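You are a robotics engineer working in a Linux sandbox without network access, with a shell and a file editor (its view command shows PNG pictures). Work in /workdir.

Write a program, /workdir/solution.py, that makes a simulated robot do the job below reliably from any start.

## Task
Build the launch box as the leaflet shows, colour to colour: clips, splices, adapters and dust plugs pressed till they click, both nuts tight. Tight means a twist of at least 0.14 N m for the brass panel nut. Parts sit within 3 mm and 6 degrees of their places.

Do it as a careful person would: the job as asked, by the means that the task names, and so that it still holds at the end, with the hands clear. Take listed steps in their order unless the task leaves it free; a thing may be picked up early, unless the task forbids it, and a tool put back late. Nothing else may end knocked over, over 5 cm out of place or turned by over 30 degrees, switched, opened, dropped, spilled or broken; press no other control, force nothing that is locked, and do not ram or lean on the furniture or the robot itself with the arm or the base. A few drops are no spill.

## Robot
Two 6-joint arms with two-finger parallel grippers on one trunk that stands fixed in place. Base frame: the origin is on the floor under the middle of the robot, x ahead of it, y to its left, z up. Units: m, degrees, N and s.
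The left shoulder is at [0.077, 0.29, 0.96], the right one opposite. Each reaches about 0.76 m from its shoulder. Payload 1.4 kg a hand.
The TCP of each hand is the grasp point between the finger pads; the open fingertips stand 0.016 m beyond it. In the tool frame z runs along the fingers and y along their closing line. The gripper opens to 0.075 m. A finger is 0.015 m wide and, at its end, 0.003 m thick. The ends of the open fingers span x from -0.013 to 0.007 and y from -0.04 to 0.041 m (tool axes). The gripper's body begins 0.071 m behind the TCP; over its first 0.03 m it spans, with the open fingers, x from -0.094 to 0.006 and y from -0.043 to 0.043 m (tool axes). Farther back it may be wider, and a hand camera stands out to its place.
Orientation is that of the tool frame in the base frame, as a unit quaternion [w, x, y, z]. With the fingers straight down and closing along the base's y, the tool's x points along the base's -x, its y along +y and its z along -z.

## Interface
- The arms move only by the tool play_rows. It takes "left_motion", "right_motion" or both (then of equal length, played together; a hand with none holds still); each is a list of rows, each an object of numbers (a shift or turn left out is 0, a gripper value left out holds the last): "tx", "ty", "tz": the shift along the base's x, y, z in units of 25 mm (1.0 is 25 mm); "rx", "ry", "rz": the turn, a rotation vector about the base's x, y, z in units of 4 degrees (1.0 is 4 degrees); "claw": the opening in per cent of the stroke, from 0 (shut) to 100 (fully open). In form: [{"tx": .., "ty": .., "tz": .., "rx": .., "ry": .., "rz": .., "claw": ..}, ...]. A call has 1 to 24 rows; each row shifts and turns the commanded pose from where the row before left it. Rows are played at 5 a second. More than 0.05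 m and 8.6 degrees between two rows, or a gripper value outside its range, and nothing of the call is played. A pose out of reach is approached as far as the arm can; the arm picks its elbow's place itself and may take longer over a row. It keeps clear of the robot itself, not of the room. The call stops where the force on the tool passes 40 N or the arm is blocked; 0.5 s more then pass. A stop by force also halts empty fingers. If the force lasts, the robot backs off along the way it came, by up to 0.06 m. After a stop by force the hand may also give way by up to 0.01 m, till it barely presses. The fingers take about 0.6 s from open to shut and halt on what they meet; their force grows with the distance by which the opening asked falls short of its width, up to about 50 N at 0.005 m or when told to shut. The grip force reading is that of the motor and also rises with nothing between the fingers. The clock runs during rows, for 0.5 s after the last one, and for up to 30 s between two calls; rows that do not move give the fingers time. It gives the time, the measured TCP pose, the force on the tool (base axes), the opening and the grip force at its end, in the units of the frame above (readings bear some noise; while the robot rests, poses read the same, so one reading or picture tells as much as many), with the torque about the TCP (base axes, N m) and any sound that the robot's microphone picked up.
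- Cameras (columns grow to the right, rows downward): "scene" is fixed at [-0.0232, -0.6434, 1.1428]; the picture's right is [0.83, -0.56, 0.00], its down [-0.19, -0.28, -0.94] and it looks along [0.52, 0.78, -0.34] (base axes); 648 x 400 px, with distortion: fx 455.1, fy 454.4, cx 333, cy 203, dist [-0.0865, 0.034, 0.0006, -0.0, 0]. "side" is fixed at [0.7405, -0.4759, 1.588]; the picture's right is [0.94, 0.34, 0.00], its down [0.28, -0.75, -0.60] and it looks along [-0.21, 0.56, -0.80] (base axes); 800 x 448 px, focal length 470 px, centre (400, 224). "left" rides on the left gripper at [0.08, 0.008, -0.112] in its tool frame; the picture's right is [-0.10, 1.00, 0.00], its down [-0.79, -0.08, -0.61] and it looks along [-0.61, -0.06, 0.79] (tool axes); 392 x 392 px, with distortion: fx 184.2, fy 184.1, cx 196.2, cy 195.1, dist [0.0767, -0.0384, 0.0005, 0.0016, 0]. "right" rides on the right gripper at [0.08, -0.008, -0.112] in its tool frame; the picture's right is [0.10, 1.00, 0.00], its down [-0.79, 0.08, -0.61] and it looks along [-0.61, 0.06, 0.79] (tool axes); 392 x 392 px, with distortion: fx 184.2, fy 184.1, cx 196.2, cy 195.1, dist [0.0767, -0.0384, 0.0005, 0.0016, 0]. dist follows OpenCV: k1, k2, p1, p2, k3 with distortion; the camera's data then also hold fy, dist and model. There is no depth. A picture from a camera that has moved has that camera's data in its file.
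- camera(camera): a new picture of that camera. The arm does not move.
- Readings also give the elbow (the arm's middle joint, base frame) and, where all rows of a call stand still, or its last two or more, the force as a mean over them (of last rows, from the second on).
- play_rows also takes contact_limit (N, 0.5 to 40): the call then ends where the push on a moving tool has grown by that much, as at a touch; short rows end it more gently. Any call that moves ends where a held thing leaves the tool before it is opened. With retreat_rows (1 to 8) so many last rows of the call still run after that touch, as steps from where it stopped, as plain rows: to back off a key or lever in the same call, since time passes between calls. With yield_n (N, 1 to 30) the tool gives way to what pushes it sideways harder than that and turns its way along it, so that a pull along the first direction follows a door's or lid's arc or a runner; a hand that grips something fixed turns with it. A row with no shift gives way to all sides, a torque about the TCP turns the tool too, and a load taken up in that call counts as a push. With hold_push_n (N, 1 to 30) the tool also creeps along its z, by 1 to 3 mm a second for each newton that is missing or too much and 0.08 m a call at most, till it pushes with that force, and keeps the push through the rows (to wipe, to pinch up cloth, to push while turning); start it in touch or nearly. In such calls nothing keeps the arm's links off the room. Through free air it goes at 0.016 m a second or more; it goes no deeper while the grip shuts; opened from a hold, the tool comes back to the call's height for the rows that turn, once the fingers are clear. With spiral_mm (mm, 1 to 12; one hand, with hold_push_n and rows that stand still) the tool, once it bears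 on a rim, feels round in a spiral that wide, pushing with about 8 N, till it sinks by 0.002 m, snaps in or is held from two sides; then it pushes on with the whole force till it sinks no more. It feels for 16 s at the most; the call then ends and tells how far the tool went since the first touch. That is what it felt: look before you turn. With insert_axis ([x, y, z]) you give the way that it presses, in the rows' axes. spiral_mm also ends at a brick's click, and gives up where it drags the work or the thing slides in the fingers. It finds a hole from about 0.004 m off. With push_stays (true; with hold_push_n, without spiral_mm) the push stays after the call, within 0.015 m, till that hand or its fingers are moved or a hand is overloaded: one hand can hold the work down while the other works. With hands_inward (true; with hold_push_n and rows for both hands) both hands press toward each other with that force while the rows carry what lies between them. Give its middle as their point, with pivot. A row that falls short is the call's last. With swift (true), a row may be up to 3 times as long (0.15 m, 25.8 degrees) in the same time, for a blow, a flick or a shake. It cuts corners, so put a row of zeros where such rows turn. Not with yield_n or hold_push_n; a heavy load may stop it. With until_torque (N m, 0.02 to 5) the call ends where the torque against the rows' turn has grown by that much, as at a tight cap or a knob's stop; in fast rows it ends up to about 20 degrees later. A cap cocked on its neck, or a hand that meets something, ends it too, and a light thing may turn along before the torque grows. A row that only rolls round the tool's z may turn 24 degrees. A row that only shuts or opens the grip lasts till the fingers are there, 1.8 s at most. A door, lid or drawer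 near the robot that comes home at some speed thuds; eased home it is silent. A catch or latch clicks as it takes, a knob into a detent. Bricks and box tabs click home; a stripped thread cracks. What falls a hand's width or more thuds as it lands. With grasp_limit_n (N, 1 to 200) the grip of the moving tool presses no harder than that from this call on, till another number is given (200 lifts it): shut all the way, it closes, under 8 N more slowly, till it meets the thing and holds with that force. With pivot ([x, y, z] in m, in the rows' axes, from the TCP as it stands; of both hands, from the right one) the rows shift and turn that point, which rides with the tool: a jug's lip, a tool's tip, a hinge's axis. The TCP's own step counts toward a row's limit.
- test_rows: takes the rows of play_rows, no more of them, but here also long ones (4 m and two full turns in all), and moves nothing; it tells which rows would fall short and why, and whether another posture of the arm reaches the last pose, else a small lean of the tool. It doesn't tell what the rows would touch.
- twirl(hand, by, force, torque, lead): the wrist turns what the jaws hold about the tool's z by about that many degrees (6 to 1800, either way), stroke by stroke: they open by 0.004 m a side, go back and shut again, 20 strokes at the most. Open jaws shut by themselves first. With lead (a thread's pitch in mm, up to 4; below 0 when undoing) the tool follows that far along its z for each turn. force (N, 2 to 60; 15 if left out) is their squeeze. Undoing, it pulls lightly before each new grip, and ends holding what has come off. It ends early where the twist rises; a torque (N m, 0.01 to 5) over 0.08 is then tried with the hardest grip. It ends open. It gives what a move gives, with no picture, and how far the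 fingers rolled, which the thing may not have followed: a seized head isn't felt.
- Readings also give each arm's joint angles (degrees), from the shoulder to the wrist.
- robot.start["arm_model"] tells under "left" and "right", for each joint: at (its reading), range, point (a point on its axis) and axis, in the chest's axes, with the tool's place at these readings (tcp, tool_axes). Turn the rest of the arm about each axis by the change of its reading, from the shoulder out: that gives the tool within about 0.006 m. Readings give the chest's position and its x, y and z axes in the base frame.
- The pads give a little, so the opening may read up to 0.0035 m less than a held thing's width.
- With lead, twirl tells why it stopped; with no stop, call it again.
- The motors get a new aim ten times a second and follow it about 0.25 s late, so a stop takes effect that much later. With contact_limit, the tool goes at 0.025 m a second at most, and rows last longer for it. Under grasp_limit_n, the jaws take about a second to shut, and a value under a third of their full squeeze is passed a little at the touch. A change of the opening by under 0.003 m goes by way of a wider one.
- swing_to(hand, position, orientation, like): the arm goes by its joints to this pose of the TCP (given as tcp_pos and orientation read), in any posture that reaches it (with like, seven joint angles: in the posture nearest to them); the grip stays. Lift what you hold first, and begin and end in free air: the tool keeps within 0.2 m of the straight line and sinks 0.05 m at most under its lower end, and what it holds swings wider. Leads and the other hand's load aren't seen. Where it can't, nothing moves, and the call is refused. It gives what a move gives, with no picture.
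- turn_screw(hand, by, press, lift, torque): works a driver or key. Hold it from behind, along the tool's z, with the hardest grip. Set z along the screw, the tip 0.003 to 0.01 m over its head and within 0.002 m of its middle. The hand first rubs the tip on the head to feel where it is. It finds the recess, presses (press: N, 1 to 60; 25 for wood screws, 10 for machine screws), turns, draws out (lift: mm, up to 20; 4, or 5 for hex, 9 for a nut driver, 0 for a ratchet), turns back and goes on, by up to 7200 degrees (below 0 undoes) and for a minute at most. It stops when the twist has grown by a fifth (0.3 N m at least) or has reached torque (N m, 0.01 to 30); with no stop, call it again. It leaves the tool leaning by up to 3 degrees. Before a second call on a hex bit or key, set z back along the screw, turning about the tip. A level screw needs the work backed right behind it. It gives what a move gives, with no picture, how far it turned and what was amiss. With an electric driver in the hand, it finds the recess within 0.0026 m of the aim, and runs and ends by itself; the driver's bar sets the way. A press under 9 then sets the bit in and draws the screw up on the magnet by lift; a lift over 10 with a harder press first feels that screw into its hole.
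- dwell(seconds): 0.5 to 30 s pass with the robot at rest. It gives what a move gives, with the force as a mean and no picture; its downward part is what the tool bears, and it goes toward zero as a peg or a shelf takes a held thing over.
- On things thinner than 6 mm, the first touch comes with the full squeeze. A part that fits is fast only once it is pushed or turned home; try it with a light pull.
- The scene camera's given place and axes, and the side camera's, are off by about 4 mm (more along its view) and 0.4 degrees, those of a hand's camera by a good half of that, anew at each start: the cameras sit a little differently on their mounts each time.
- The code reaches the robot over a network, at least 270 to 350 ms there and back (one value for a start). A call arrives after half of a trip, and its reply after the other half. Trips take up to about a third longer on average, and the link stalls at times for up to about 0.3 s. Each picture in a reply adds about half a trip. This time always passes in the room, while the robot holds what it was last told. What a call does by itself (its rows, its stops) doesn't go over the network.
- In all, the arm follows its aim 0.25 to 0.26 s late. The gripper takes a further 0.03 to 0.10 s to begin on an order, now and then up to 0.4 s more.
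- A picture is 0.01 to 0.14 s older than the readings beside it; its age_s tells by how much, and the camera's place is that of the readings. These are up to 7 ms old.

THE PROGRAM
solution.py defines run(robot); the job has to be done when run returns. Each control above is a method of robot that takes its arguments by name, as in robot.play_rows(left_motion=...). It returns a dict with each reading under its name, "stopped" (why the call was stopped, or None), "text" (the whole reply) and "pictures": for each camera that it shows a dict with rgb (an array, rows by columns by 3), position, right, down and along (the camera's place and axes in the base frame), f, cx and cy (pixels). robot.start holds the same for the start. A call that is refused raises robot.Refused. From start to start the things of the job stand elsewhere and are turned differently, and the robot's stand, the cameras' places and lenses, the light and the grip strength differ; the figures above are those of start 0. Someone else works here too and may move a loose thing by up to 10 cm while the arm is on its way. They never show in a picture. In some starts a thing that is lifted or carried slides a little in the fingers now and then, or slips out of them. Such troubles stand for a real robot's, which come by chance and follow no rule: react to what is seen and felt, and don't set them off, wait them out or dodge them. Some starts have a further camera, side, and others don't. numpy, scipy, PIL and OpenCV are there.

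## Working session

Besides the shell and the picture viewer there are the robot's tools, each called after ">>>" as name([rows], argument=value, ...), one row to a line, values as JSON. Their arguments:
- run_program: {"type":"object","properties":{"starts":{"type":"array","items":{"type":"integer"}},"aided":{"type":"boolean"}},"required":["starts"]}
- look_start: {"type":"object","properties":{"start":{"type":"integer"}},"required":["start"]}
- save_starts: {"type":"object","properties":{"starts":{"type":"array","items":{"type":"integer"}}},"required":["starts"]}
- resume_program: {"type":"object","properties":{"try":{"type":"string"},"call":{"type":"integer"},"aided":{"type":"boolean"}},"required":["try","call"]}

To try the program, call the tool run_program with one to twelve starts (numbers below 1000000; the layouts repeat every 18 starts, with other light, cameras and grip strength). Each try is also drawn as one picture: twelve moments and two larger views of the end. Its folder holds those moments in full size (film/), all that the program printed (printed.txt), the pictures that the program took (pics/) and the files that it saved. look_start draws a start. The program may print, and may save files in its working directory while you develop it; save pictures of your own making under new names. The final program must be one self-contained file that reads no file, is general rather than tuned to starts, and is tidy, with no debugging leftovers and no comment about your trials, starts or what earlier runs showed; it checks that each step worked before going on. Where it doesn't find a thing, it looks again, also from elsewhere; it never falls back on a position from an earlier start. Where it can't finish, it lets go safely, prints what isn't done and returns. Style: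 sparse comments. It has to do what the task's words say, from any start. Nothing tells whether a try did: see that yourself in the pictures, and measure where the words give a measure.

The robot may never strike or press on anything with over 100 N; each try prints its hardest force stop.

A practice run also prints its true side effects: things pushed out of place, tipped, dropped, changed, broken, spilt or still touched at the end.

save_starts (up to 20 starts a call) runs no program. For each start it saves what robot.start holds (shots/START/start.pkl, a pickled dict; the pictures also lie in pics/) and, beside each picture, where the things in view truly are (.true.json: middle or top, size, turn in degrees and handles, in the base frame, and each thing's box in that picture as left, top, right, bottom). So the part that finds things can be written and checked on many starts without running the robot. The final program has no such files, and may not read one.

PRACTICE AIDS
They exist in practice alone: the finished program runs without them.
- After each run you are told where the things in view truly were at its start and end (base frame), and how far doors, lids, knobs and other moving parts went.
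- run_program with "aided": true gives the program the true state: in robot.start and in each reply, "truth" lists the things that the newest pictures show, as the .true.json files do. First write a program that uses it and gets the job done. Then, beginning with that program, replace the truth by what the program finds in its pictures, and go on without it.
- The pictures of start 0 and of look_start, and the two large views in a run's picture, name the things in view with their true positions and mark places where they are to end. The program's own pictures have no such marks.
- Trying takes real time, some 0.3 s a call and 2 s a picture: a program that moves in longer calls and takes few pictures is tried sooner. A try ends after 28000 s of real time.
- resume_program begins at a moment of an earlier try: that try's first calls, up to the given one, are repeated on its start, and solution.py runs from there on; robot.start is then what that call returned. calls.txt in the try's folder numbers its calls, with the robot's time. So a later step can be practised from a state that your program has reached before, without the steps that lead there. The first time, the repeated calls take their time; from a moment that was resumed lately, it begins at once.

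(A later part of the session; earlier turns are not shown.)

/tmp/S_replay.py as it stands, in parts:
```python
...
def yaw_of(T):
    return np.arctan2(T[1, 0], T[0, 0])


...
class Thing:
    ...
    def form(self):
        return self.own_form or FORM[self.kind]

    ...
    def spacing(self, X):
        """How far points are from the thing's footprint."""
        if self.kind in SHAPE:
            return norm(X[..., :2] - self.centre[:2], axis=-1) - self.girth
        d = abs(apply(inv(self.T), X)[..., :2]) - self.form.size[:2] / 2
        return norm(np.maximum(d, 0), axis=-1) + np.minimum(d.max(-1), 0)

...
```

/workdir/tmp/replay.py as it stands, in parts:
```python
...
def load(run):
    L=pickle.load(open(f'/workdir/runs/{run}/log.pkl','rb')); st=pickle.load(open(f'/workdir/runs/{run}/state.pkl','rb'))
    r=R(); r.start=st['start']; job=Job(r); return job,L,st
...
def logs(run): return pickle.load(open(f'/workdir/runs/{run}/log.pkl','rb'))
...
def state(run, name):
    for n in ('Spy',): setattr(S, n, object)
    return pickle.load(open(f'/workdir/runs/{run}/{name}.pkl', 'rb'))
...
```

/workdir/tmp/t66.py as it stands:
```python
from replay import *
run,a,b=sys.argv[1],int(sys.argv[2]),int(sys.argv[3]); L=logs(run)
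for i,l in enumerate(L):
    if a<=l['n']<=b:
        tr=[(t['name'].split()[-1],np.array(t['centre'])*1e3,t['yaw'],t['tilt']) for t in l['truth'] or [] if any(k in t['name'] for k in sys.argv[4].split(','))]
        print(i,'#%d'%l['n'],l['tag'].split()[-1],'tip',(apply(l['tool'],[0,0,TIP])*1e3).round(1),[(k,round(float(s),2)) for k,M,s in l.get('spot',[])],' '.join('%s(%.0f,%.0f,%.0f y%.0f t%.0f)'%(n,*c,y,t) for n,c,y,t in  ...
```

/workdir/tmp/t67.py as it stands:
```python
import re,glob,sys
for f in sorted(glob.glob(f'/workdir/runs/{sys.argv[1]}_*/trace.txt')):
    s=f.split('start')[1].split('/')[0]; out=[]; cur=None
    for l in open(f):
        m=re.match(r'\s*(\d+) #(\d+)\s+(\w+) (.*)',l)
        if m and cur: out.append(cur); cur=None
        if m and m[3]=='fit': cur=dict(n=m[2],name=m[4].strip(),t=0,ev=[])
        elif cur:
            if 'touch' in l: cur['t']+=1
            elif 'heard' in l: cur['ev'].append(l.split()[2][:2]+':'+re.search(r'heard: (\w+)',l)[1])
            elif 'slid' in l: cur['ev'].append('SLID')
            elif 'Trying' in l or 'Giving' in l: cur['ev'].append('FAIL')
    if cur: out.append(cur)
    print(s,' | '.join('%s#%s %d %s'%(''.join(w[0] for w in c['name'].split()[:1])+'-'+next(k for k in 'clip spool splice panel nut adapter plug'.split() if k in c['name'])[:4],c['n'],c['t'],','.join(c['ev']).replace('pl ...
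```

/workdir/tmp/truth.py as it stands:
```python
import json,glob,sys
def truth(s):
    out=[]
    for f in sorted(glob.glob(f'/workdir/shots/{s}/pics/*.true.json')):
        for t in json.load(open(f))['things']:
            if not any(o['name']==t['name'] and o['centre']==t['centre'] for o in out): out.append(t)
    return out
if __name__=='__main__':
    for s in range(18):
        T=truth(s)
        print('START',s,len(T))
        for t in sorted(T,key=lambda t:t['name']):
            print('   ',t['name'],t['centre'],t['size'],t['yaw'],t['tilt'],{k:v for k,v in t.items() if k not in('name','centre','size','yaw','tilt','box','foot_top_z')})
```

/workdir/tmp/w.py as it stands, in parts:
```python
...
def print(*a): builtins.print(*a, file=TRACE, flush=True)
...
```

```bash
cd /workdir; sed -n 1,190p src/a_geom.py | sed -n 75,190p; grep -n -A22 "^SHAPES" src/b_vision.py | cut -c1-170
```

```text
def twist(v):
    return pose(rot(v[3:]), v[:3])


def untwist(T):
    return np.r_[T[:3, 3], rotvec(T[:3, :3])]


def shifted(T, d):
    return pose(T[:3, :3], T[:3, 3] + d)


def turned(T, v, about):
    """T turned by the rotation vector v about a point, both in T's parent frame."""
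    return pose(rot(v) @ T[:3, :3], about + rot(v) @ (T[:3, 3] - about))


def yaw_of(T):
    return np.arctan2(T[1, 0], T[0, 0])


def bearing(v):
    return np.arctan2(v[1], v[0])


def tilt_of(T):
    return np.arccos(np.clip(T[2, 2], -1, 1))


def aligning(a, b):
    """The least rotation vector that takes direction a to b."""
    c = np.cross(a, b)
    return unit(c) * np.arctan2(norm(c), np.dot(a, b))


def jacobian(f, x, step):
    y = f(x)
    return y, np.column_stack([(f(x + e * step) - y) / step for e in np.eye(len(x))])


# ---------------------------------------------------------------- kinematics

TOOL = np.array([0.044, 0.0, 0.1663])
UPPER, FORE, FORE_RISE, WRIST = 0.264, 0.245, 0.06, 0.0739
Q_LOW, Q_HIGH = rad([-110, -40, 19, -88, -88, -118]), rad([110, 118, 170, 88, 88, 118])


def shoulder(side):
    return np.array([0.06, -0.3 * SIGN[side], 0.96])


def chain(side, q):
    """Points on the joint axes, the axes, and the tool's pose."""
    A = rot_z(q[0])
    p0 = shoulder(side)
    p1 = p0 + 0.02 * A[:, 0]
    p2 = p1 + A @ rot_y(q[1]) @ [0, 0, UPPER]
    p3 = p2 + A @ rot_y(q[1] + q[2]) @ [-FORE_RISE, 0, FORE]
    L = A @ rot_y(q[1] + q[2] + q[3])
    p4 = p3 + WRIST * L[:, 2]
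    R = L @ rot_x(q[4]) @ rot_z(q[5])
    axes = np.array([UP, A[:, 1], A[:, 1], A[:, 1], L[:, 0], R[:, 2]])
    return np.array([p0, p1, p2, p3, p4, p4]), axes, pose(R, p4 + R @ TOOL)


def forward(side, q):
    return chain(side, q)[2]


def inverse(side, T):
    R = T[:3, :3]
    w = T[:3, 3] - R @ TOOL - shoulder(side)
    q1 = np.arctan2(w[1], w[0])
    M = rot_z(-q1) @ R
    q5 = -np.arcsin(np.clip(M[1, 2], -1, 1))
    pitch = np.arctan2(M[0, 2], M[2, 2]) % (2 * np.pi)
    q6 = yaw_of((rot_y(pitch) @ rot_x(q5)).T @ M)
    r = np.hypot(w[0], w[1]) - 0.02 - WRIST * np.sin(pitch)
    u = w[2] - WRIST * np.cos(pitch)
    fore = np.hypot(FORE, FORE_RISE)
    c = (r * r + u * u - UPPER ** 2 - fore ** 2) / (2 * UPPER * fore)
    if abs(c) > 1:
        return None
    bend = np.arccos(c)
    q2 = np.arctan2(r, u) - np.arctan2(fore * np.sin(bend), UPPER + fore * c)
    q3 = bend + np.arctan2(FORE_RISE, FORE)
    return np.array([q1, q2, q3, pitch - q2 - q3, q5, q6])


def slack(q):
    """Degrees to the nearest joint limit."""
    return -90.0 if q is None else np.degrees(min((q - Q_LOW).min(), (Q_HIGH - q).min()))


def tool_jacobian(side, q):
    points, axes, T = chain(side, q)
    return np.vstack([np.cross(axes, T[:3, 3] - points).T, axes.T])


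def gravity(side, q):
    """Rough torque of the arm's weight on each joint."""
    p, axes, T = chain(side, q)
    centres = np.array([p[0], (p[1] + p[2]) / 2, (p[2] + p[3]) / 2, (p[3] + p[4]) / 2,
                        p[4] + 0.03 * T[:3, 2], p[4] + 0.085 * T[:3, 2]])
    mass = np.array([0, 1.47, 0.98, 0.47, 0.4, 0.7])
    arm = np.cumsum((mass[:, None] * centres)[::-1], 0)[::-1] - np.cumsum(mass[::-1])[::-1, None] * p
    return 9.81 * (axes[:, 1] * arm[:, 0] - axes[:, 0] * arm[:, 1])


def downward(yaw, pitch=0.0):
    """Fingers down, camera behind them as seen along yaw; pitch swings the fingertips ahead."""
    return rot_z(yaw) @ rot_y(-pitch) @ np.diag([-1.0, 1.0, -1.0])


62:SHAPES = {
63-    'spool': [disc(0, 0, 0, 2, 56), disc(0, 0, 2, 24, 50, 'none'), disc(0, 0, 24, 26, 56),
64-              disc(0, 0, 26, 26.02, 16, 'none')],
65-    'clip': [disc(0, 0, 0, 10.4, 23.7), disc(0, 0, 10.4, 11.7, 21.9), disc(0, 0, 0, 0.02, 5.2, 'dark')],
66-    'splice': [box(0, 0, 0, 4.7, 37.8, 6.1), box(0, 0, 4.7, 6.5, 30, 5.2, 'light')],
67-    'nut': [disc(0, 0, 0, 1.3, 15.5), disc(0, 0, 1.3, 7, 11), disc(0, 0, 7, 16.5, 21.2), disc(0, 0, 16.5, 17.7, 18.5)],
68-    'adapter': [box(0, 0, 0, 0.9, 11.6, 9.4), box(0, 0, 0.9, 11.9, 13.2, 10.8), box(0, 0, 11.9, 14.9, 21.7, 10.9),
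69-                box(0, 0, 14.9, 25.8, 13.1, 11.2), box(0, 0, 25, 25.02, 9, 7.2, 'dark')],
70-    'plug': [box(0, 0, 0, 8, 9, 7), box(0, 0, 8, 9.5, 13, 10.7), box(0, 0, 9.5, 20.3, 11.3, 5.7)],
71-}
72-
73-
74-class Solids:
75-    """Upright boxes and cylinders in one frame."""
76-
77-    def __init__(self, solids):
78-        self.solids = solids
79-        self.round = np.array([s[0] for s in solids])
80-        self.lathed = self.round[0]
81-        self.mid = np.array([s[1] for s in solids])
82-        self.half = np.array([s[2] for s in solids])
83-        X = np.vstack([np.vstack(rings(s)) for s in solids])
84-        self.hull = X[ConvexHull(X).vertices]
```

```bash
cd /workdir/tmp; cat > t91.py <<'E'
from replay import *
L=logs('033_start45')
seen=set()
for l in L:
    for t in l['truth'] or []:
        if t['name'] not in seen and ('leaf' in t['name'] or 'stand' in t['name'] or 'tray' in t['name']): seen.add(t['name']); print(t)
job=state('033_start45','tr_1276'); b=job.bench
f=[t for t in b.fixtures if t.kind=='leaflet'][0]; print(f.T,np.degrees(yaw_of(f.T)),f.form.size, f.spacing(np.array([[.731,.009,.74],[.742,.032,.74],[.7404,.0178,.74]])))
E
python3 t91.py; python3 - <<'E'
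import json,glob
for f in glob.glob('/workdir/shots/9/pics/*.true.json'):
    d=json.load(open(f)); 
    for t in (d if isinstance(d,list) else d.get('things',[])):
        if 'leaf' in t['name']: print(f,t)
E
ls /workdir/shots/9/pics
```

```text
[[ 1.   -0.02  0.    0.83]
 [ 0.02  1.    0.    0.1 ]
 [ 0.    0.    1.    0.74]
 [ 0.    0.    0.    1.  ]] 1.0 [0.11 0.43 0.05] [0.04 0.03 0.03]
000_left.json
000_left.png
000_left.true.json
000_right.json
000_right.png
000_right.true.json
000_scene.json
000_scene.png
000_scene.true.json
000_side.json
000_side.png
000_side.true.json
```

View /workdir/runs/033_start45/film.png

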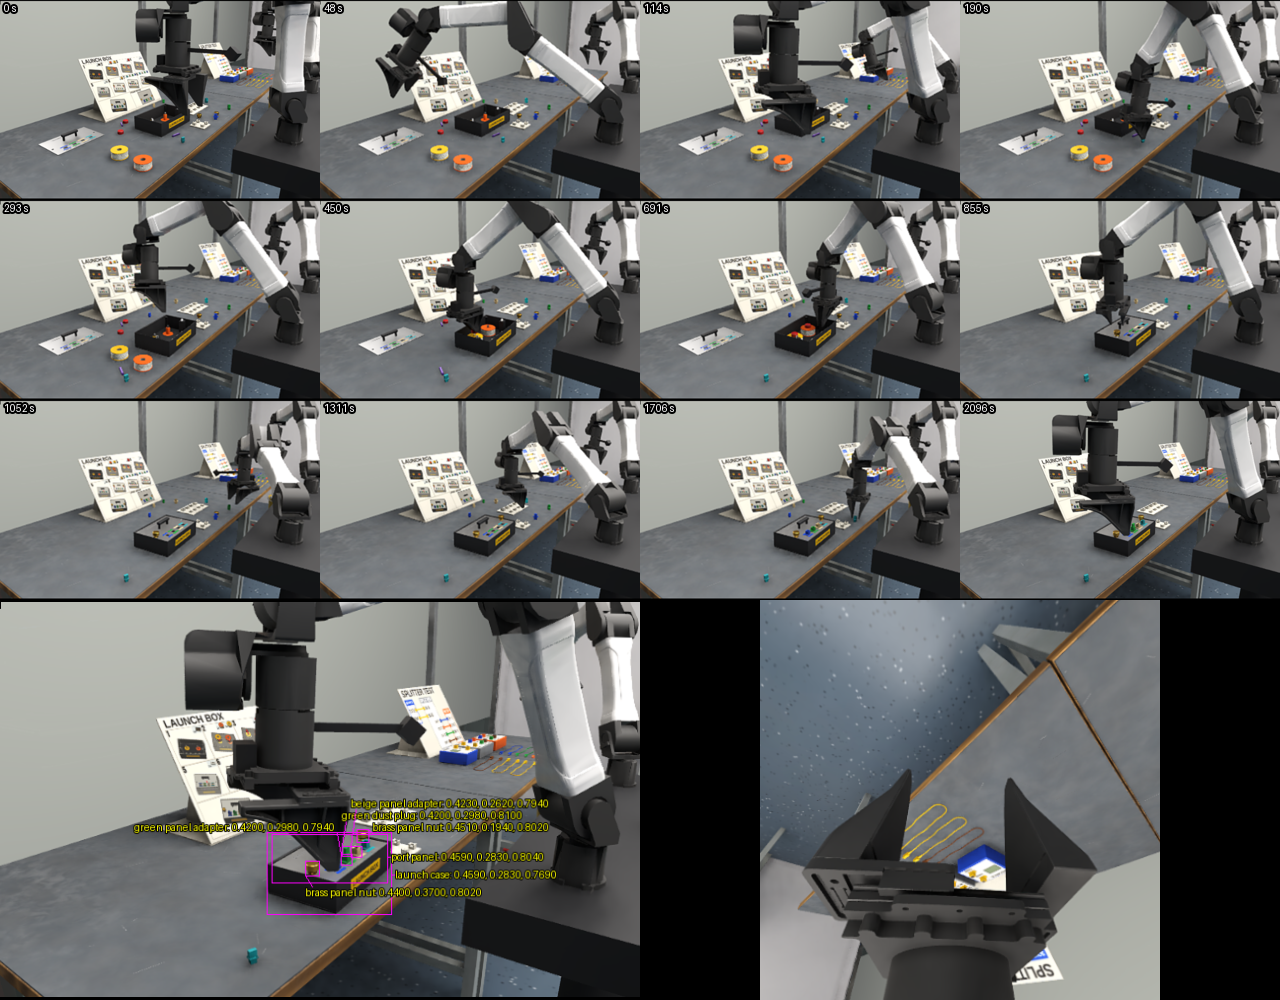

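```bash
cd /workdir/runs; for s in 36 38 41 42 44 45 46 48 50 52; do echo "== $s"; grep -B3 -E "Trying again" 033_start$s/trace.txt | grep -v "^--" | cut -c1-150 | head -36 | grep -v "no way to move" | head -24; ls 033_start$s | grep trouble | tr '\n' ' '; echo; done 2>&1 | head -170; grep -h -A1 -E " take " 03[23]*/trace.txt | grep -v '^--' | awk '/ take /{k=$5; sub(/\/.*/,"",k)} /width/{print k, $3}' | sort -k1,1 -k2,2n | awk '{if($1!=k){if(k)print k,lo,hi,n; k=$1;lo=$2;n=0} hi=$2;n++} END{print k,lo,hi,n}'
```

```text
== 36
            -> True plug/3(659,-248,0.0 y68 t0)
 1927 #1219  shift plug/3(659,-248,0.0 y68 t0)
 1927 #1219   take right plug/3(659,-248,0.0 y68 t0) G(c3.1 p36 o27)
Trying again: the plug is not where it was.
trouble_1221.png 
== 38
            -> width 5.0 grip [-0.85 -0.   -0.15  0.    0.25 -0.  ]
 2076 #1369  fit beige dust plug
  ! 1370 play_rows stopped in row 12 (left hand): the held thing left the tool; the commanded pose is now the measured one []
Trying again: the left arm stopped: stopped in row 12 (left hand): the held thing left the tool; the commanded pose is now the measured one.
            -> True plug/5(342,51,0.0 y76 t103)
 2317 #1576  shift plug/5(342,51,0.0 y76 t103)
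 2317 #1576   take right plug/5(342,51,0.0 y76 t103) G(c3.6 p38 o27)
Trying again: swing_to was refused: it found no way there; nothing moved.
trouble_1371.png trouble_1585.png 
== 41
            -> True splice/7(503,-149,0.0 y96 t0)
  496 #332  shift splice/7(503,-149,0.0 y96 t0)
  496 #332   take left splice/7(503,-149,0.0 y96 t0) G(c11.8 p43 o55)
Trying again: the fingers do not get down beside the splice.
trouble_345.png 
== 42
            -> True adapter/3(463,26,0.0 y18 t90)
 1562 #1027  shift adapter/3(463,26,0.0 y18 t90)
 1562 #1027   take left adapter/3(463,26,0.0 y18 t90) G(c2.8 p43 o29)
Trying again: the fingers have missed the adapter.
            -> True adapter/3(463,25,0.0 y19 t90)
 1588 #1045  shift adapter/3(463,25,0.0 y19 t90)
 1588 #1045   take left adapter/3(463,25,0.0 y19 t90) G(c8.2 p48 o29)
Trying again: the adapter is not where it was.
            -> True adapter/3(464,26,0.0 y19 t90)
 1613 #1061  shift adapter/3(464,26,0.0 y19 t90)
 1613 #1061   take left adapter/3(464,26,0.0 y19 t90) G(c8.4 p53 o35)
Trying again: the fingers have missed the adapter.
            -> True adapter/3(465,24,0.0 y21 t90)
 1642 #1080  shift adapter/3(465,24,0.0 y21 t90)
 1642 #1080   take left adapter/3(465,24,0.0 y21 t90) G(c7.5 p48 o35)
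Trying again: the fingers have missed the adapter.
trouble_1036.png trouble_1050.png trouble_1071.png trouble_1093.png 
== 44
 1769 #1159  inspect plug/3(491,10,0.0 y69 t0)
            -> True plug/3(489,9,0.0 y70 t0)
 1777 #1163  take left plug/3(489,9,0.0 y70 t0) G(c3.7 p0 o22)
Trying again: the fingers have missed the plug.
trouble_1179.png 
== 45
 1313 #822  take left adapter/6(401,-14,0.0 y26 t0) G(c2.4 p0 o27)
            -> width 10.9 grip [ 1.38 -0.44  5.58 -0.    0.08  0.  ]
 1331 #837  fit blue adapter
Trying again: the seat of the adapter is out of reach.
            -> True plug/3(731,9,0.0 y59 t0)
 1937 #1252  shift plug/3(731,9,0.0 y59 t0)
 1937 #1252   take left plug/3(731,9,0.0 y59 t0) G(c16.6 p58 o31)
Trying again: the fingers have missed the plug.
 1980 #1285  inspect plug/3(740,33,-3.6 y0 t0)
            -> True plug/3(742,32,0.0 y-106 t94)
 1986 #1291  shift plug/3(742,32,0.0 y-106 t94)
 1996 #1298  inspect plug/3(742,32,0.0 y-106 t94)
            -> True plug/3(743,32,0.0 y-105 t94)
 2005 #1304  shift plug/3(743,32,0.0 y-105 t94)
 2012 #1309  inspect plug/3(743,32,0.0 y-105 t94)
            -> True plug/3(742,31,0.0 y-104 t94)
 2019 #1313  shift plug/3(742,31,0.0 y-104 t94)
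 2027 #1318  inspect plug/3(742,31,0.0 y-104 t94)
            -> True plug/3(743,32,0.0 y82 t94)
 2034 #1322  shift plug/3(743,32,0.0 y82 t94)
 2044 #1329  inspect plug/3(743,32,0.0 y82 t94)
            -> True plug/3(742,32,0.0 y-105 t94)
 2052 #1335  shift plug/3(742,32,0.0 y-105 t94)
 2060 #1340  inspect plug/3(742,32,0.0 y-105 t94)
trouble_1276.png trouble_837.png 
== 46
  570 #396   take left splice/7(427,-62,0.0 y128 t90) G(c9.7 p28 o57)
             -> width 5.7 grip [ 0.   -0.32  0.04 -0.25 -0.    0.  ]
  586 #406   set_down left 
Trying again: the place for the splice is not free.
            -> True splice/7(406,56,0.0 y45 t90)
  630 #427  shift splice/7(406,56,0.0 y45 t90)
  630 #427   take left splice/7(406,56,0.0 y45 t90) G(c4.3 p36 o54)
Trying again: the splice is not where it was.
trouble_409.png trouble_433.png 
== 48
         touch 12 aim [ 0.1  -0.23] at [-0.77  0.03] out [-0.48  0.87] rot [-0.59  2.6   3.66] sunk -4.6 F [-1.2 -0.9  3.9] J6 56
         touch 13 aim [ 0.32 -0.15] at [-1.75  1.85] out [-0.44  0.9 ] rot [ 0.78 -0.67  0.81] sunk -3.6 F [-4.4 -1.3  3.8] J6 60
         touch 14 aim [ 0.33 -0.13] at [1.3  1.85] out [-0.47  0.88] rot [0.92 0.42 3.21] sunk -5.1 F [-7.  -1.8  4.3] J6 58
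Trying again: the clip does not go in.
            -> True nut/3(519,-422,0.0 y6 t0)
 1266 #916  shift nut/3(519,-422,0.0 y6 t0)
 1266 #916   take right nut/3(519,-422,0.0 y6 t0) G(c0.5 p20 o37)
Trying again: the nut has slipped out.
  ! 928 play_rows stopped in row 1 (right hand): the held thing left the tool; the commanded pose is now the measured one []
Trying again: the right arm stopped: stopped in row 1 (right hand): the held thing left the tool; the commanded pose is now the measured one.
         touch 12 aim [-0.25 -0.75] at [-0.94  1.15] out [-0.06 -1.  ] rot [-0.16  0.23 -0.2 ] sunk 4.7 F [-0.5 -1.2  2.1] J6 -79
         touch 13 aim [-0.26 -0.75] at [ 2.09 -1.49] out [-0.06 -1.  ] rot [ 0.82  0.1  -0.67] sunk 1.4 F [-6.5 -2.6  1.9] J6 -79
         touch 14 aim [-0.26 -0.75] at [-1.03  1.07] out [-0.07 -1.  ] rot [ 0.15 -0.3  -0.49] sunk 4.9 F [-0.7 -2.   1.3] J6 -78
Trying again: the plug does not go in.
trouble_1782.png trouble_540.png trouble_927.png trouble_929.png 
== 50
            -> True plug/3(644,17,0.0 y57 t0)
 1800 #1147  shift plug/3(644,17,0.0 y57 t0)
 1800 #1147   take right plug/3(644,17,0.0 y57 t0) G(c3.0 p49 o22)
Trying again: the plug is not where it was.
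trouble_1152.png 
== 52
            -> width 55.1 grip [ 0.3   0.03  2.18  0.06 -0.09  0.12]
  289 #177  fit yellow spool
  ! 178 play_rows stopped in row 2 (left hand): the held thing left the tool; the commanded pose is now the measured one []
Trying again: the left arm stopped: stopped in row 2 (left hand): the held thing left the tool; the commanded pose is now the measured one.
  396 #257  inspect clip/1(458,64,0.0 y3 t0)
            -> True clip/1(458,65,0.0 y-4 t0)
  403 #261  take left clip/1(458,65,0.0 y-4 t0) G(c2.5 p0 o40)
Trying again: the clip is not where it was.
            -> width 22.8 grip [ 0.52 -0.33  0.12 -0.23 -0.45 -0.46]
  489 #324  fit clip on the orange spool
            weak case 0.49 pic 98
Trying again: the case is not where it was.
  580 #390  take left splice/7(506,122,0.0 y129 t0) G(c4.0 p0 o22)
            -> width 5.4 grip [ 0.89 -0.66  5.45 -0.    0.5  -0.  ]
  600 #406  fit splice 1
Trying again: the seat of the splice is out of reach.
            -> True splice/7(630,-176,0.0 y-71 t90)
  677 #457  shift splice/7(630,-176,0.0 y-71 t90)
  677 #457   take right splice/7(630,-176,0.0 y-71 t90) G(c5.4 p36 o55)
Trying again: the fingers have missed the splice.
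trouble_179.png trouble_263.png trouble_329.png trouble_406.png trouble_466.png 
adapter 10.1 12.5 166
case 2.6 3.0 27
clip 22.6 23.3 74
nut 20.4 20.9 68
panel 13.3 65.5 23
plug 4.8 12.1 150
splice 4.1 37.1 89
spool 44.0 58.2 67
```

```bash
cd /workdir/runs; grep -B18 "clip does not go in" 033_start48/trace.txt | cut -c1-160; grep -A14 "clip does not go in" 033_start48/trace.txt | cut -c1-160;  grep -B18 "plug does not go in" 033_start48/trace.txt | cut -c1-160; grep -A14 "plug does not go in" 033_start48/trace.txt | cut -c1-160; grep -h "width 44\|width 4[0-9]\.\|width 5[0-3]\." 03[23]*/trace.txt | head
```

```text
            -> True clip/1(393,94,0.0 y-5 t0)
  432 #283  take left clip/1(393,94,0.0 y-5 t0) G(c2.3 p0 o40)
            -> width 22.9 grip [ 0.27  0.39 -0.08 -0.05  0.19  4.21]
  446 #296  fit clip on the orange spool
         touch 1 aim [0. 0.] at [-2.5   1.31] out [-0.47  0.88] rot [-0.07 -0.33  2.76] sunk -1.3 F [-0.6 -0.2  4.9] J6 58
         touch 2 aim [0. 0.] at [-0.47  2.41] out [-0.4   0.92] rot [ 0.92 -2.23 -0.9 ] sunk -1.8 F [-9.5 -1.7  3.6] J6 62
         touch 3 aim [0. 0.] at [-1.97  1.04] out [-0.33  0.94] rot [-0.58  0.   -5.88] sunk -1.5 F [-9.2 -0.6  3.6] J6 66
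         touch 4 aim [0. 0.] at [-1.5   1.07] out [-0.33  0.94] rot [-0.34 -0.51 -5.69] sunk -2.0 F [ 0.3 -1.7  3.9] J6 66
         touch 5 aim [0. 0.] at [-1.77  2.35] out [-0.43  0.9 ] rot [ 0.6 -0.1  0.3] sunk -4.0 F [-1.8 -1.8  2.3] J6 61
         touch 6 aim [0. 0.] at [-1.11  1.77] out [-0.46  0.89] rot [ 0.65 -0.06  2.4 ] sunk -4.6 F [-1.  -1.   4.2] J6 59
         touch 7 aim [0. 0.] at [-1.71  1.2 ] out [-0.59  0.81] rot [ 1.74 -0.87 11.02] sunk -3.8 F [-7.8 -2.8  4. ] J6 51
         touch 8 aim [0. 0.] at [-1.75  1.44] out [-0.57  0.82] rot [ 0.96 -0.7  10.01] sunk -3.3 F [-6.  -2.9  3.3] J6 52
         touch 9 aim [0. 0.] at [-1.89  1.7 ] out [-0.5   0.86] rot [ 0.25 -0.27  5.19] sunk -3.5 F [-6.  -1.9  2.8] J6 56
         touch 10 aim [0. 0.] at [-1.66  1.91] out [-0.58  0.81] rot [ 1.13  0.33 10.78] sunk -3.6 F [-8.2 -2.6  4.7] J6 51
         touch 11 aim [0. 0.] at [-1.24  1.16] out [-0.59  0.81] rot [ 0.97 -0.12 10.92] sunk -4.3 F [-0.5 -1.9  3.1] J6 51
         touch 12 aim [ 0.1  -0.23] at [-0.77  0.03] out [-0.48  0.87] rot [-0.59  2.6   3.66] sunk -4.6 F [-1.2 -0.9  3.9] J6 56
         touch 13 aim [ 0.32 -0.15] at [-1.75  1.85] out [-0.44  0.9 ] rot [ 0.78 -0.67  0.81] sunk -3.6 F [-4.4 -1.3  3.8] J6 60
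         touch 14 aim [ 0.33 -0.13] at [1.3  1.85] out [-0.47  0.88] rot [0.92 0.42 3.21] sunk -5.1 F [-7.  -1.8  4.3] J6 58
Trying again: the clip does not go in.
Trying again: the clip does not go in.
  684 #542 set_down left 
  696 #550 do clip on the orange spool
  696 #550  bring_case 
  696 #550   locate case/None(445,428,0.0 y-72 t0)
  700 #552  inspect clip/1(421,152,0.0 y-105 t0)
            -> True clip/1(418,161,0.0 y4 t0)
  706 #556  take left clip/1(418,161,0.0 y4 t0) G(c2.3 p0 o40)
            -> width 22.9 grip [ 0.99 -1.4   0.42 -0.6  -0.84 -0.57]
  720 #568  fit clip on the orange spool
         touch 1 aim [0. 0.] at [ 0.89 -0.53] out [-0.44  0.9 ] rot [ 1.24 -2.51  0.11] sunk 0.7 F [0.8 0.2 0.8] J6 59
  ! 581 play_rows None ['heard: snap']
  741 #584 do splice 1
  741 #584  inspect splice/7(403,-29,-1.3 y0 t0)
            -> True splice/7(405,-28,0.0 y138 t0)
            -> True plug/4(374,36,0.0 y124 t0)
 2173 #1482  take left plug/4(374,36,0.0 y124 t0) G(c3.0 p0 o22)
            -> width 9.6 grip [-2.72 -0.87  4.22 -0.    0.72 -0.  ]
 2189 #1494  fit green dust plug
         touch 1 aim [0. 0.] at [-0.68  0.62] out [-0.08 -1.  ] rot [ 0.45  0.29 -0.89] sunk 5.8 F [-5.4 -2.9  0.3] J6 -78
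         touch 2 aim [ 0.25 -0.25] at [-0.27  1.21] out [-0.07 -1.  ] rot [ 0.51  0.42 -0.37] sunk 5.3 F [ 0.  -1.5  1.3] J6 -79
         touch 3 aim [ 0.25 -0.25] at [-0.46  1.39] out [-0.08 -1.  ] rot [-0.23  0.1  -0.65] sunk 5.2 F [-2.9 -2.1  1. ] J6 -78
         touch 4 aim [ 0.25 -0.25] at [-0.94  0.62] out [-0.07 -1.  ] rot [ 0.06 -0.05 -0.08] sunk 6.0 F [-4.3 -2.6  0.6] J6 -79
         touch 5 aim [ 0.25 -0.25] at [0.76 0.02] out [-0.07 -1.  ] rot [ 0.53  0.71 -0.43] sunk 2.0 F [-6.2 -2.2  2.8] J6 -79
         touch 6 aim [-0.24 -0.5 ] at [-0.97  0.65] out [-0.05 -1.  ] rot [ 0.13 -0.31  0.68] sunk 5.8 F [-3.1 -1.6  0.6] J6 -79
         touch 7 aim [-0.25 -0.5 ] at [-0.12  0.37] out [-0.05 -1.  ] rot [0.4  0.65 0.22] sunk 2.9 F [-2.9 -1.8  2.2] J6 -80
         touch 8 aim [-0.25 -0.75] at [-0.77  0.55] out [-0.06 -1.  ] rot [0.48 0.41 0.07] sunk 5.8 F [-2.8 -2.1  2.5] J6 -79
         touch 9 aim [-0.24 -0.75] at [-0.69  1.1 ] out [-0.04 -1.  ] rot [-0.77  0.3   0.95] sunk 4.6 F [-2.9 -2.2  1.3] J6 -80
         touch 10 aim [-0.25 -0.75] at [-0.18  0.15] out [-0.06 -1.  ] rot [-0.07  0.3  -0.07] sunk 2.8 F [-5.  -2.9  3.3] J6 -79
         touch 11 aim [-0.25 -0.75] at [ 0.6  -1.73] out [-0.06 -1.  ] rot [ 0.66  0.4  -0.34] sunk 1.6 F [-5.3 -2.5  3.4] J6 -79
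         touch 12 aim [-0.25 -0.75] at [-0.94  1.15] out [-0.06 -1.  ] rot [-0.16  0.23 -0.2 ] sunk 4.7 F [-0.5 -1.2  2.1] J6 -79
         touch 13 aim [-0.26 -0.75] at [ 2.09 -1.49] out [-0.06 -1.  ] rot [ 0.82  0.1  -0.67] sunk 1.4 F [-6.5 -2.6  1.9] J6 -79
         touch 14 aim [-0.26 -0.75] at [-1.03  1.07] out [-0.07 -1.  ] rot [ 0.15 -0.3  -0.49] sunk 4.9 F [-0.7 -2.   1.3] J6 -78
Trying again: the plug does not go in.
Trying again: the plug does not go in.
 2495 #1784 set_down left 
 2513 #1795 do green dust plug
 2513 #1795  bring_case 
 2513 #1795   locate case/None(450,429,0.0 y-73 t0)
 2516 #1797  inspect plug/4(384,90,0.0 y82 t0)
            -> True plug/4(384,90,0.0 y83 t0)
 2523 #1801  take left plug/4(384,90,0.0 y83 t0) G(c2.9 p0 o22)
            -> width 5.2 grip [ 1.07 -0.21  0.77  0.   -0.33 -0.  ]
 2540 #1815  fit green dust plug
         touch 1 aim [0. 0.] at [0.33 0.25] out [-0.07 -1.  ] rot [-0.34  0.01 -0.  ] sunk 5.5 F [-1.4 -1.2  0.7] J6 -79
  ! 1827 play_rows None ['heard: snap']
 2562 #1830 do beige dust plug
 2562 #1830  inspect plug/3(433,-327,0.0 y139 t0)
            -> True plug/3(434,-328,0.0 y139 t0)
            -> width 44.0 grip [ 0.14 -0.31  4.15  0.18 -0.21 -1.03]
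```

```bash
cd /workdir/tmp; cat mont.py; python3 - <<'E'
import cv2,numpy as np
fs=['033_start42/trouble_1036','033_start42/trouble_1050','033_start42/trouble_1071','033_start42/trouble_1093','033_start44/trouble_1179','033_start41/trouble_345','033_start52/trouble_466','033_start46/trouble_433']
ims=[]
for f in fs:
    im=cv2.imread(f'/workdir/runs/{f}.png')[200:580,200:580].copy(); cv2.putText(im,f[9:],(4,14),0,.5,(255,255,255)); ims.append(im)
cv2.imwrite('a.png',np.vstack([np.hstack(ims[:4]),np.hstack(ims[4:])]))
E
```

```text
import cv2,numpy as np,sys
def mont(ims,out,cols=3,s=1.0):
    ims=[cv2.imread(i) if isinstance(i,str) else i for i in ims]
    ims=[cv2.resize(i,None,fx=s,fy=s,interpolation=cv2.INTER_CUBIC) for i in ims]
    h=max(i.shape[0] for i in ims); w=max(i.shape[1] for i in ims)
    rows=(len(ims)+cols-1)//cols
    g=np.zeros((rows*h,cols*w,3),np.uint8)
    for k,i in enumerate(ims):
        g[k//cols*h:k//cols*h+i.shape[0],k%cols*w:k%cols*w+i.shape[1]]=i
    cv2.imwrite(out,g)
if __name__=='__main__':
    mont(sys.argv[4:],sys.argv[1],int(sys.argv[2]),float(sys.argv[3]))
```

View /workdir/tmp/a.png

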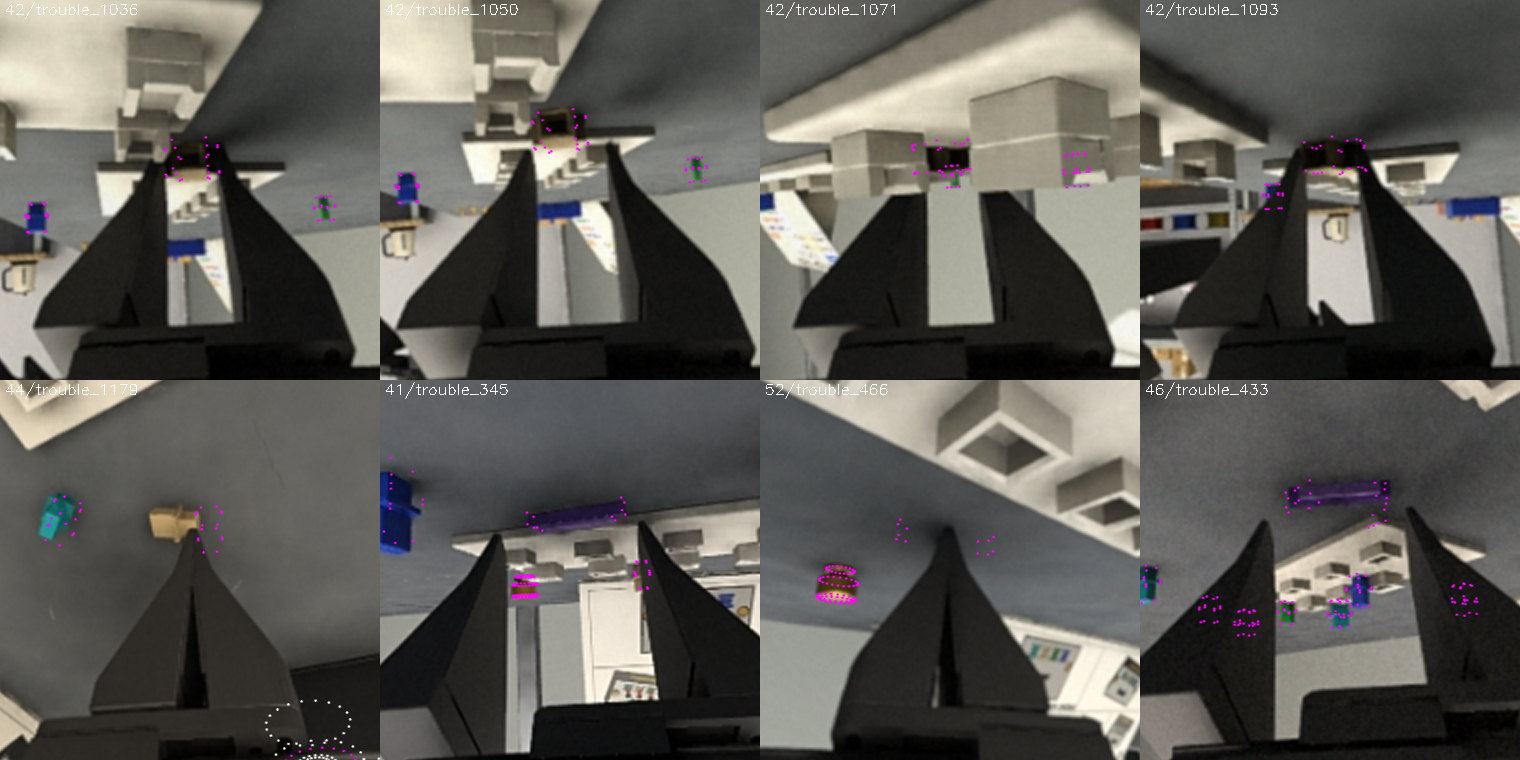

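```bash
cd /workdir/tmp; python3 t66.py 033_start48 1482 1500 plug | cut -c1-200; python3 t66.py 033_start45 822 838 adapter | cut -c1-220; python3 t66.py 033_start52 390 407 splice | cut -c1-200;  python3 t66.py 033_start44 1163 1180 plug | cut -c1-220; python3 t66.py 033_start52 457 468 splice | cut -c1-200; python3 t67.py 033 | cut -c1-200 | tail -12; python3 t67.py 032 | cut -c1-200| tail -12
```

```text
368 #1482 look_at tip [403.   56.  826.8] [] plug(406,469,810 y-73 t0) plug(383,35,750 y-57 t0) plug(441,-329,750 y-41 t0)
369 #1484 sight tip [373.5  34.6 784.7] [] plug(406,469,810 y-73 t0) plug(383,35,750 y-57 t0) plug(441,-329,750 y-41 t0)
370 #1486 sight tip [375.5  34.  760. ] [] plug(406,469,810 y-73 t0) plug(383,35,750 y-57 t0) plug(441,-329,750 y-41 t0)
371 #1493 take tip [369.9  40.  747.7] [] plug(406,469,810 y-73 t0) plug(382,36,752 y-58 t6) plug(441,-329,750 y-41 t0)
372 #1497 fit tip [408.8 431.7 838.1] [('panel', 0.97)] plug(406,469,810 y-73 t0) plug(419,433,842 y106 t5) plug(441,-329,750 y-41 t0)
373 #1499 seat_frame tip [408.7 434.2 820.4] [('panel', 0.96)] plug(406,469,810 y-73 t0) plug(418,435,824 y107 t6) plug(441,-329,750 y-41 t0)
194 #822 look_at tip [434.8   8.2 828.9] [] adapter(398,-17,753 y25 t0) adapter(397,-180,753 y-52 t0) adapter(671,-117,753 y-170 t0)
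195 #824 sight tip [399.2 -16.1 791.4] [] adapter(398,-17,753 y25 t0) adapter(397,-180,753 y-52 t0) adapter(671,-117,753 y-170 t0)
196 #828 sight tip [400.4 -14.7 761.7] [] adapter(398,-17,753 y25 t0) adapter(397,-180,753 y-52 t0) adapter(671,-117,753 y-170 t0)
197 #836 take tip [398.2 -13.7 750.4] [] adapter(397,-16,753 y23 t0) adapter(397,-180,753 y-52 t0) adapter(671,-117,753 y-170 t0)
112 #390 look_at tip [487.7  89.9 818.1] [] splice(511,125,743 y129 t0) splice(635,-173,743 y109 t0)
113 #394 sight tip [507.2 124.6 767.6] [] splice(511,125,743 y129 t0) splice(635,-173,743 y109 t0)
114 #398 sight tip [506.8 120.3 748.1] [] splice(511,125,743 y129 t0) splice(635,-173,743 y109 t0)
115 #405 take tip [507.  124.3 738.1] [] splice(513,127,744 y128 t0) splice(635,-173,743 y109 t0)
267 #1163 look_at tip [514.5 -21.8 825.4] [] plug(448,287,810 y-96 t0) plug(444,251,810 y-95 t0) plug(493,6,750 y69 t0)
268 #1165 sight tip [489.    4.1 786.7] [] plug(448,287,810 y-96 t0) plug(444,251,810 y-95 t0) plug(493,6,750 y69 t0)
269 #1170 sight tip [490.    5.  761.5] [] plug(448,287,810 y-96 t0) plug(444,251,810 y-95 t0) plug(493,6,750 y69 t0)
270 #1179 ti tip [495.4   5.1 759.4] [] plug(448,287,810 y-96 t0) plug(444,251,810 y-95 t0) plug(508,0,745 y69 t102)
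127 #457 look_at tip [ 651.  -186.3  831.9] [] splice(412,461,760 y-76 t0) splice(635,-173,743 y109 t0)
128 #459 sight tip [ 639.8 -172.1  775.8] [] splice(412,461,760 y-76 t0) splice(635,-173,743 y109 t0)
129 #461 sight tip [ 634.2 -176.   751.2] [] splice(412,461,760 y-76 t0) splice(635,-173,743 y109 t0)
130 #466 ti tip [ 630.9 -173.1  741.5] [] splice(412,461,760 y-76 t0) splice(657,-156,743 y42 t90)
36 y-spoo#161 1  | o-spoo#195 1  | c-clip#224 8 S | c-clip#364 1 S | s-spli#397 1 sw:snap | s-spli#457 1 sw:snap | p-pane#496 1  | n-nut#539 1  | n-nut#697 1  | b-adap#862 1 S | g-adap#891 2 S | b-ada
37 y-spoo#182 0 FAIL | y-spoo#215 0 FAIL | y-spoo#242 0 SLID,FAIL | y-spoo#343 1  | o-spoo#377 1  | c-clip#415 1 S | c-clip#480 1 S | s-spli#519 1 S | s-spli#577 1 sw:snap | p-pane#636 1  | n-nut#668 
38 y-spoo#143 1  | o-spoo#174 1  | c-clip#214 1 S | c-clip#245 1 S | s-spli#316 1 sw:snap | s-spli#382 1 S | p-pane#429 4  | n-nut#512 1  | n-nut#672 1  | b-adap#817 1 S | g-adap#875 1 S | b-adap#931 
40 y-spoo#181 1  | o-spoo#219 1  | c-clip#248 1 S | c-clip#285 1 S | s-spli#319 1 sw:snap | s-spli#384 1 S | p-pane#419 1  | n-nut#454 1  | n-nut#604 1  | b-adap#759 1 S | g-adap#828 7 S | b-adap#990 
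41 y-spoo#204 1  | o-spoo#246 1  | c-clip#277 1 S | c-clip#311 1 S | s-spli#392 1 sw:snap | s-spli#443 1 S | p-pane#480 1  | n-nut#544 1  | n-nut#702 1  | b-adap#859 1 S | g-adap#927 1 S | b-adap#988 
42 y-spoo#199 1  | o-spoo#231 1  | c-clip#270 1 S | c-clip#342 1 S | s-spli#395 1 S | s-spli#459 2 S,sw:pop,S | p-pane#507 2  | n-nut#581 1  | n-nut#730 1  | b-adap#903 3 S | g-adap#1000 1 S | b-adap#
44 y-spoo#166 1  | o-spoo#206 2  | c-clip#265 1 S | c-clip#302 1 S | s-spli#338 2 S | s-spli#416 1 S | p-pane#449 1  | n-nut#491 1  | n-nut#653 1  | b-adap#796 3 S | g-adap#919 1 S | b-adap#986 1 S | 
45 y-spoo#197 1  | o-spoo#222 1  | c-clip#292 1 S | c-clip#355 1 S | s-spli#385 1 sw:snap | s-spli#443 2 S | p-pane#540 1  | n-nut#579 1  | n-nut#710 1  | b-adap#837 0 FAIL | b-adap#868 2 S | g-adap#9
46 y-spoo#180 1  | o-spoo#216 1  | c-clip#258 1 S | c-clip#310 1 S | s-spli#374 1 sw:snap | s-spli#482 1 sw:snap | p-pane#516 3  | n-nut#563 1  | n-nut#683 1  | b-adap#864 2 S | g-adap#929 1 S | b-ada
48 y-spoo#142 1  | o-spoo#182 1  | c-clip#236 1 S | c-clip#296 14 FAIL | c-clip#568 1 S | s-spli#598 2 S | s-spli#687 1 S | p-pane#725 1  | n-nut#783 1  | n-nut#1020 1  | b-adap#1171 2 S | g-adap#1237
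50 y-spoo#171 1  | o-spoo#224 1  | c-clip#259 1 S | c-clip#288 2 S | s-spli#376 1 sw:snap | s-spli#445 1 S | p-pane#477 1  | n-nut#509 1  | n-nut#669 1  | b-adap#794 1 S | g-adap#823 1 S | b-adap#898 
52 y-spoo#177 0 FAIL | y-spoo#200 1  | o-spoo#241 1  | c-clip#284 1 S | c-clip#324 0 FAIL | c-clip#361 1 S | s-spli#406 0 FAIL | s-spli#436 1 S | s-spli#542 1 S | p-pane#577 1  | n-nut#609 1  | n-nut#
10 y-spoo#149 1  | o-spoo#186 1  | c-clip#226 1 S | c-clip#286 0 FAIL | c-clip#315 1 S | s-spli#377 1 S | s-spli#452 3 S | p-pane#523 1  | n-nut#556 1  | n-nut#674 1  | b-adap#843 1 S | g-adap#901 1 S
11 y-spoo#201 1  | o-spoo#236 1  | c-clip#326 1 S | c-clip#386 1 S | s-spli#420 1 sw:snap | s-spli#459 1 S | p-pane#495 1  | n-nut#523 1  | n-nut#712 1  | b-adap#868 1 S | g-adap#933 1 S | b-adap#996 
13 y-spoo#144 1  | o-spoo#184 1  | c-clip#221 1 S | c-clip#256 0 FAIL | c-clip#281 1 S | s-spli#345 1 S | s-spli#411 1 S | p-pane#447 1  | n-nut#503 1  | n-nut#643 1  | b-adap#800 2 S | g-adap#869 1 S
15 y-spoo#167 1  | o-spoo#198 1  | c-clip#234 1 S | c-clip#293 0 FAIL | c-clip#322 1 S | s-spli#350 2 S | s-spli#405 1 S | p-pane#433 2  | n-nut#499 1  | n-nut#652 1  | b-adap#802 1 S | g-adap#860 14 
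17 y-spoo#190 1  | o-spoo#223 1  | c-clip#257 1 S | c-clip#298 1 S | s-spli#360 4 S,sw:pop,S | s-spli#467 2 S | p-pane#521 5  | n-nut#623 1  | n-nut#784 1  | b-adap#935 2 S | g-adap#1004 1 S | b-adap#
2 y-spoo#156 2  | o-spoo#202 1  | c-clip#235 2 S | c-clip#287 1 S | s-spli#350 1 FAIL
3 y-spoo#141 1  | o-spoo#182 1  | c-clip#212 1 S | c-clip#302 1 S | s-spli#371 1 sw:snap | s-spli#427 1 S | p-pane#478 1  | n-nut#510 1  | n-nut#670 1  | b-adap#817 7 SLID,S | g-adap#993 1 S | b-adap#
5 y-spoo#191 1  | o-spoo#227 1  | c-clip#272 1 S | c-clip#312 2 S | s-spli#387 1 S
6 y-spoo#195 3  | o-spoo#257 1  | c-clip#293 1 S | c-clip#362 1 S | s-spli#415 1 sw:snap,S | s-spli#478 1 S | p-pane#524 1  | n-nut#592 1  | n-nut#754 1  | b-adap#921 2 S | g-adap#979 3 S | b-adap#119
7 y-spoo#147 1  | o-spoo#184 1  | c-clip#247 1 S | c-clip#344 1 S | s-spli#378 1 sw:snap | s-spli#442 14 SLID,FAIL | s-spli#691 1 sw:snap | p-pane#728 2  | n-nut#764 1  | n-nut#925 1  | b-adap#1049 1 
8 y-spoo#164 1  | o-spoo#202 1  | c-clip#246 1 S | c-clip#286 1 S | s-spli#341 0 FAIL | s-spli#374 2 S | s-spli#453 2 S | p-pane#514 1  | n-nut#549 1  | n-nut#713 1  | b-adap#871 1 S | g-adap#939 1 S 
9 y-spoo#321 1  | o-spoo#354 1  | c-clip#411 1 S | c-clip#480 1 S | s-spli#535 1 S | s-spli#579 4 S,sw:pop,sw:snap,FAIL
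```

```bash
cd /workdir/tmp; cat dev.py | head -70
```

```text
# ---- development wrapper
import pickle, time, os, sys, traceback
np.set_printoptions(precision=2, suppress=True, linewidth=200)
deg = np.degrees
LOG = []
def note(r):
    return [l for l in r['text'].split('\n') if l and not l.startswith(('time:', 'left_', 'right_', 'chest', 'left joints', 'right joints', 'stopped', 'stops so far'))]
class Spy:
    def __init__(s, robot): s.r = robot; s.start = robot.start; s.n = 0; s.truth = robot.start.get('truth'); s.tag = ''; s.Refused = robot.Refused; s.t = 0
    def __getattr__(s, name):
        if name.startswith('_'): raise AttributeError(name)
        def call(**kw):
            r = getattr(s.r, name)(**kw); s.n += 1
            if name == 'camera': s.pic = r['pictures'][kw['camera']]; s.truth = r.get('truth')
            else:
                s.t = r['time']
                F = max(norm(r['left_force']), norm(r['right_force']))
                if F > 32: print('  !', s.n, name, 'F', np.array(r['left_force']), np.array(r['right_force']))
                if note(r) or r['stopped'] and 'torque grew' not in r['stopped']: print('  !', s.n, name, r['stopped'], str(note(r))[:150])
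            return r
        return call
_look = Arm.look
def look(a):
    v = _look(a); r = a.robot
    if hasattr(r, 'pic'):
        v.index = len(LOG); LOG.append(dict(kind='cam', tag='%s %s' % (r.tag, sys._getframe(1).f_code.co_name), h=a.side, pic=r.pic, truth=r.truth, T=v.T, tool=v.tool, q=v.q, lash=v.lash, width=v.width, n=r.n, t=r.t))
    return v
Arm.look = look
```

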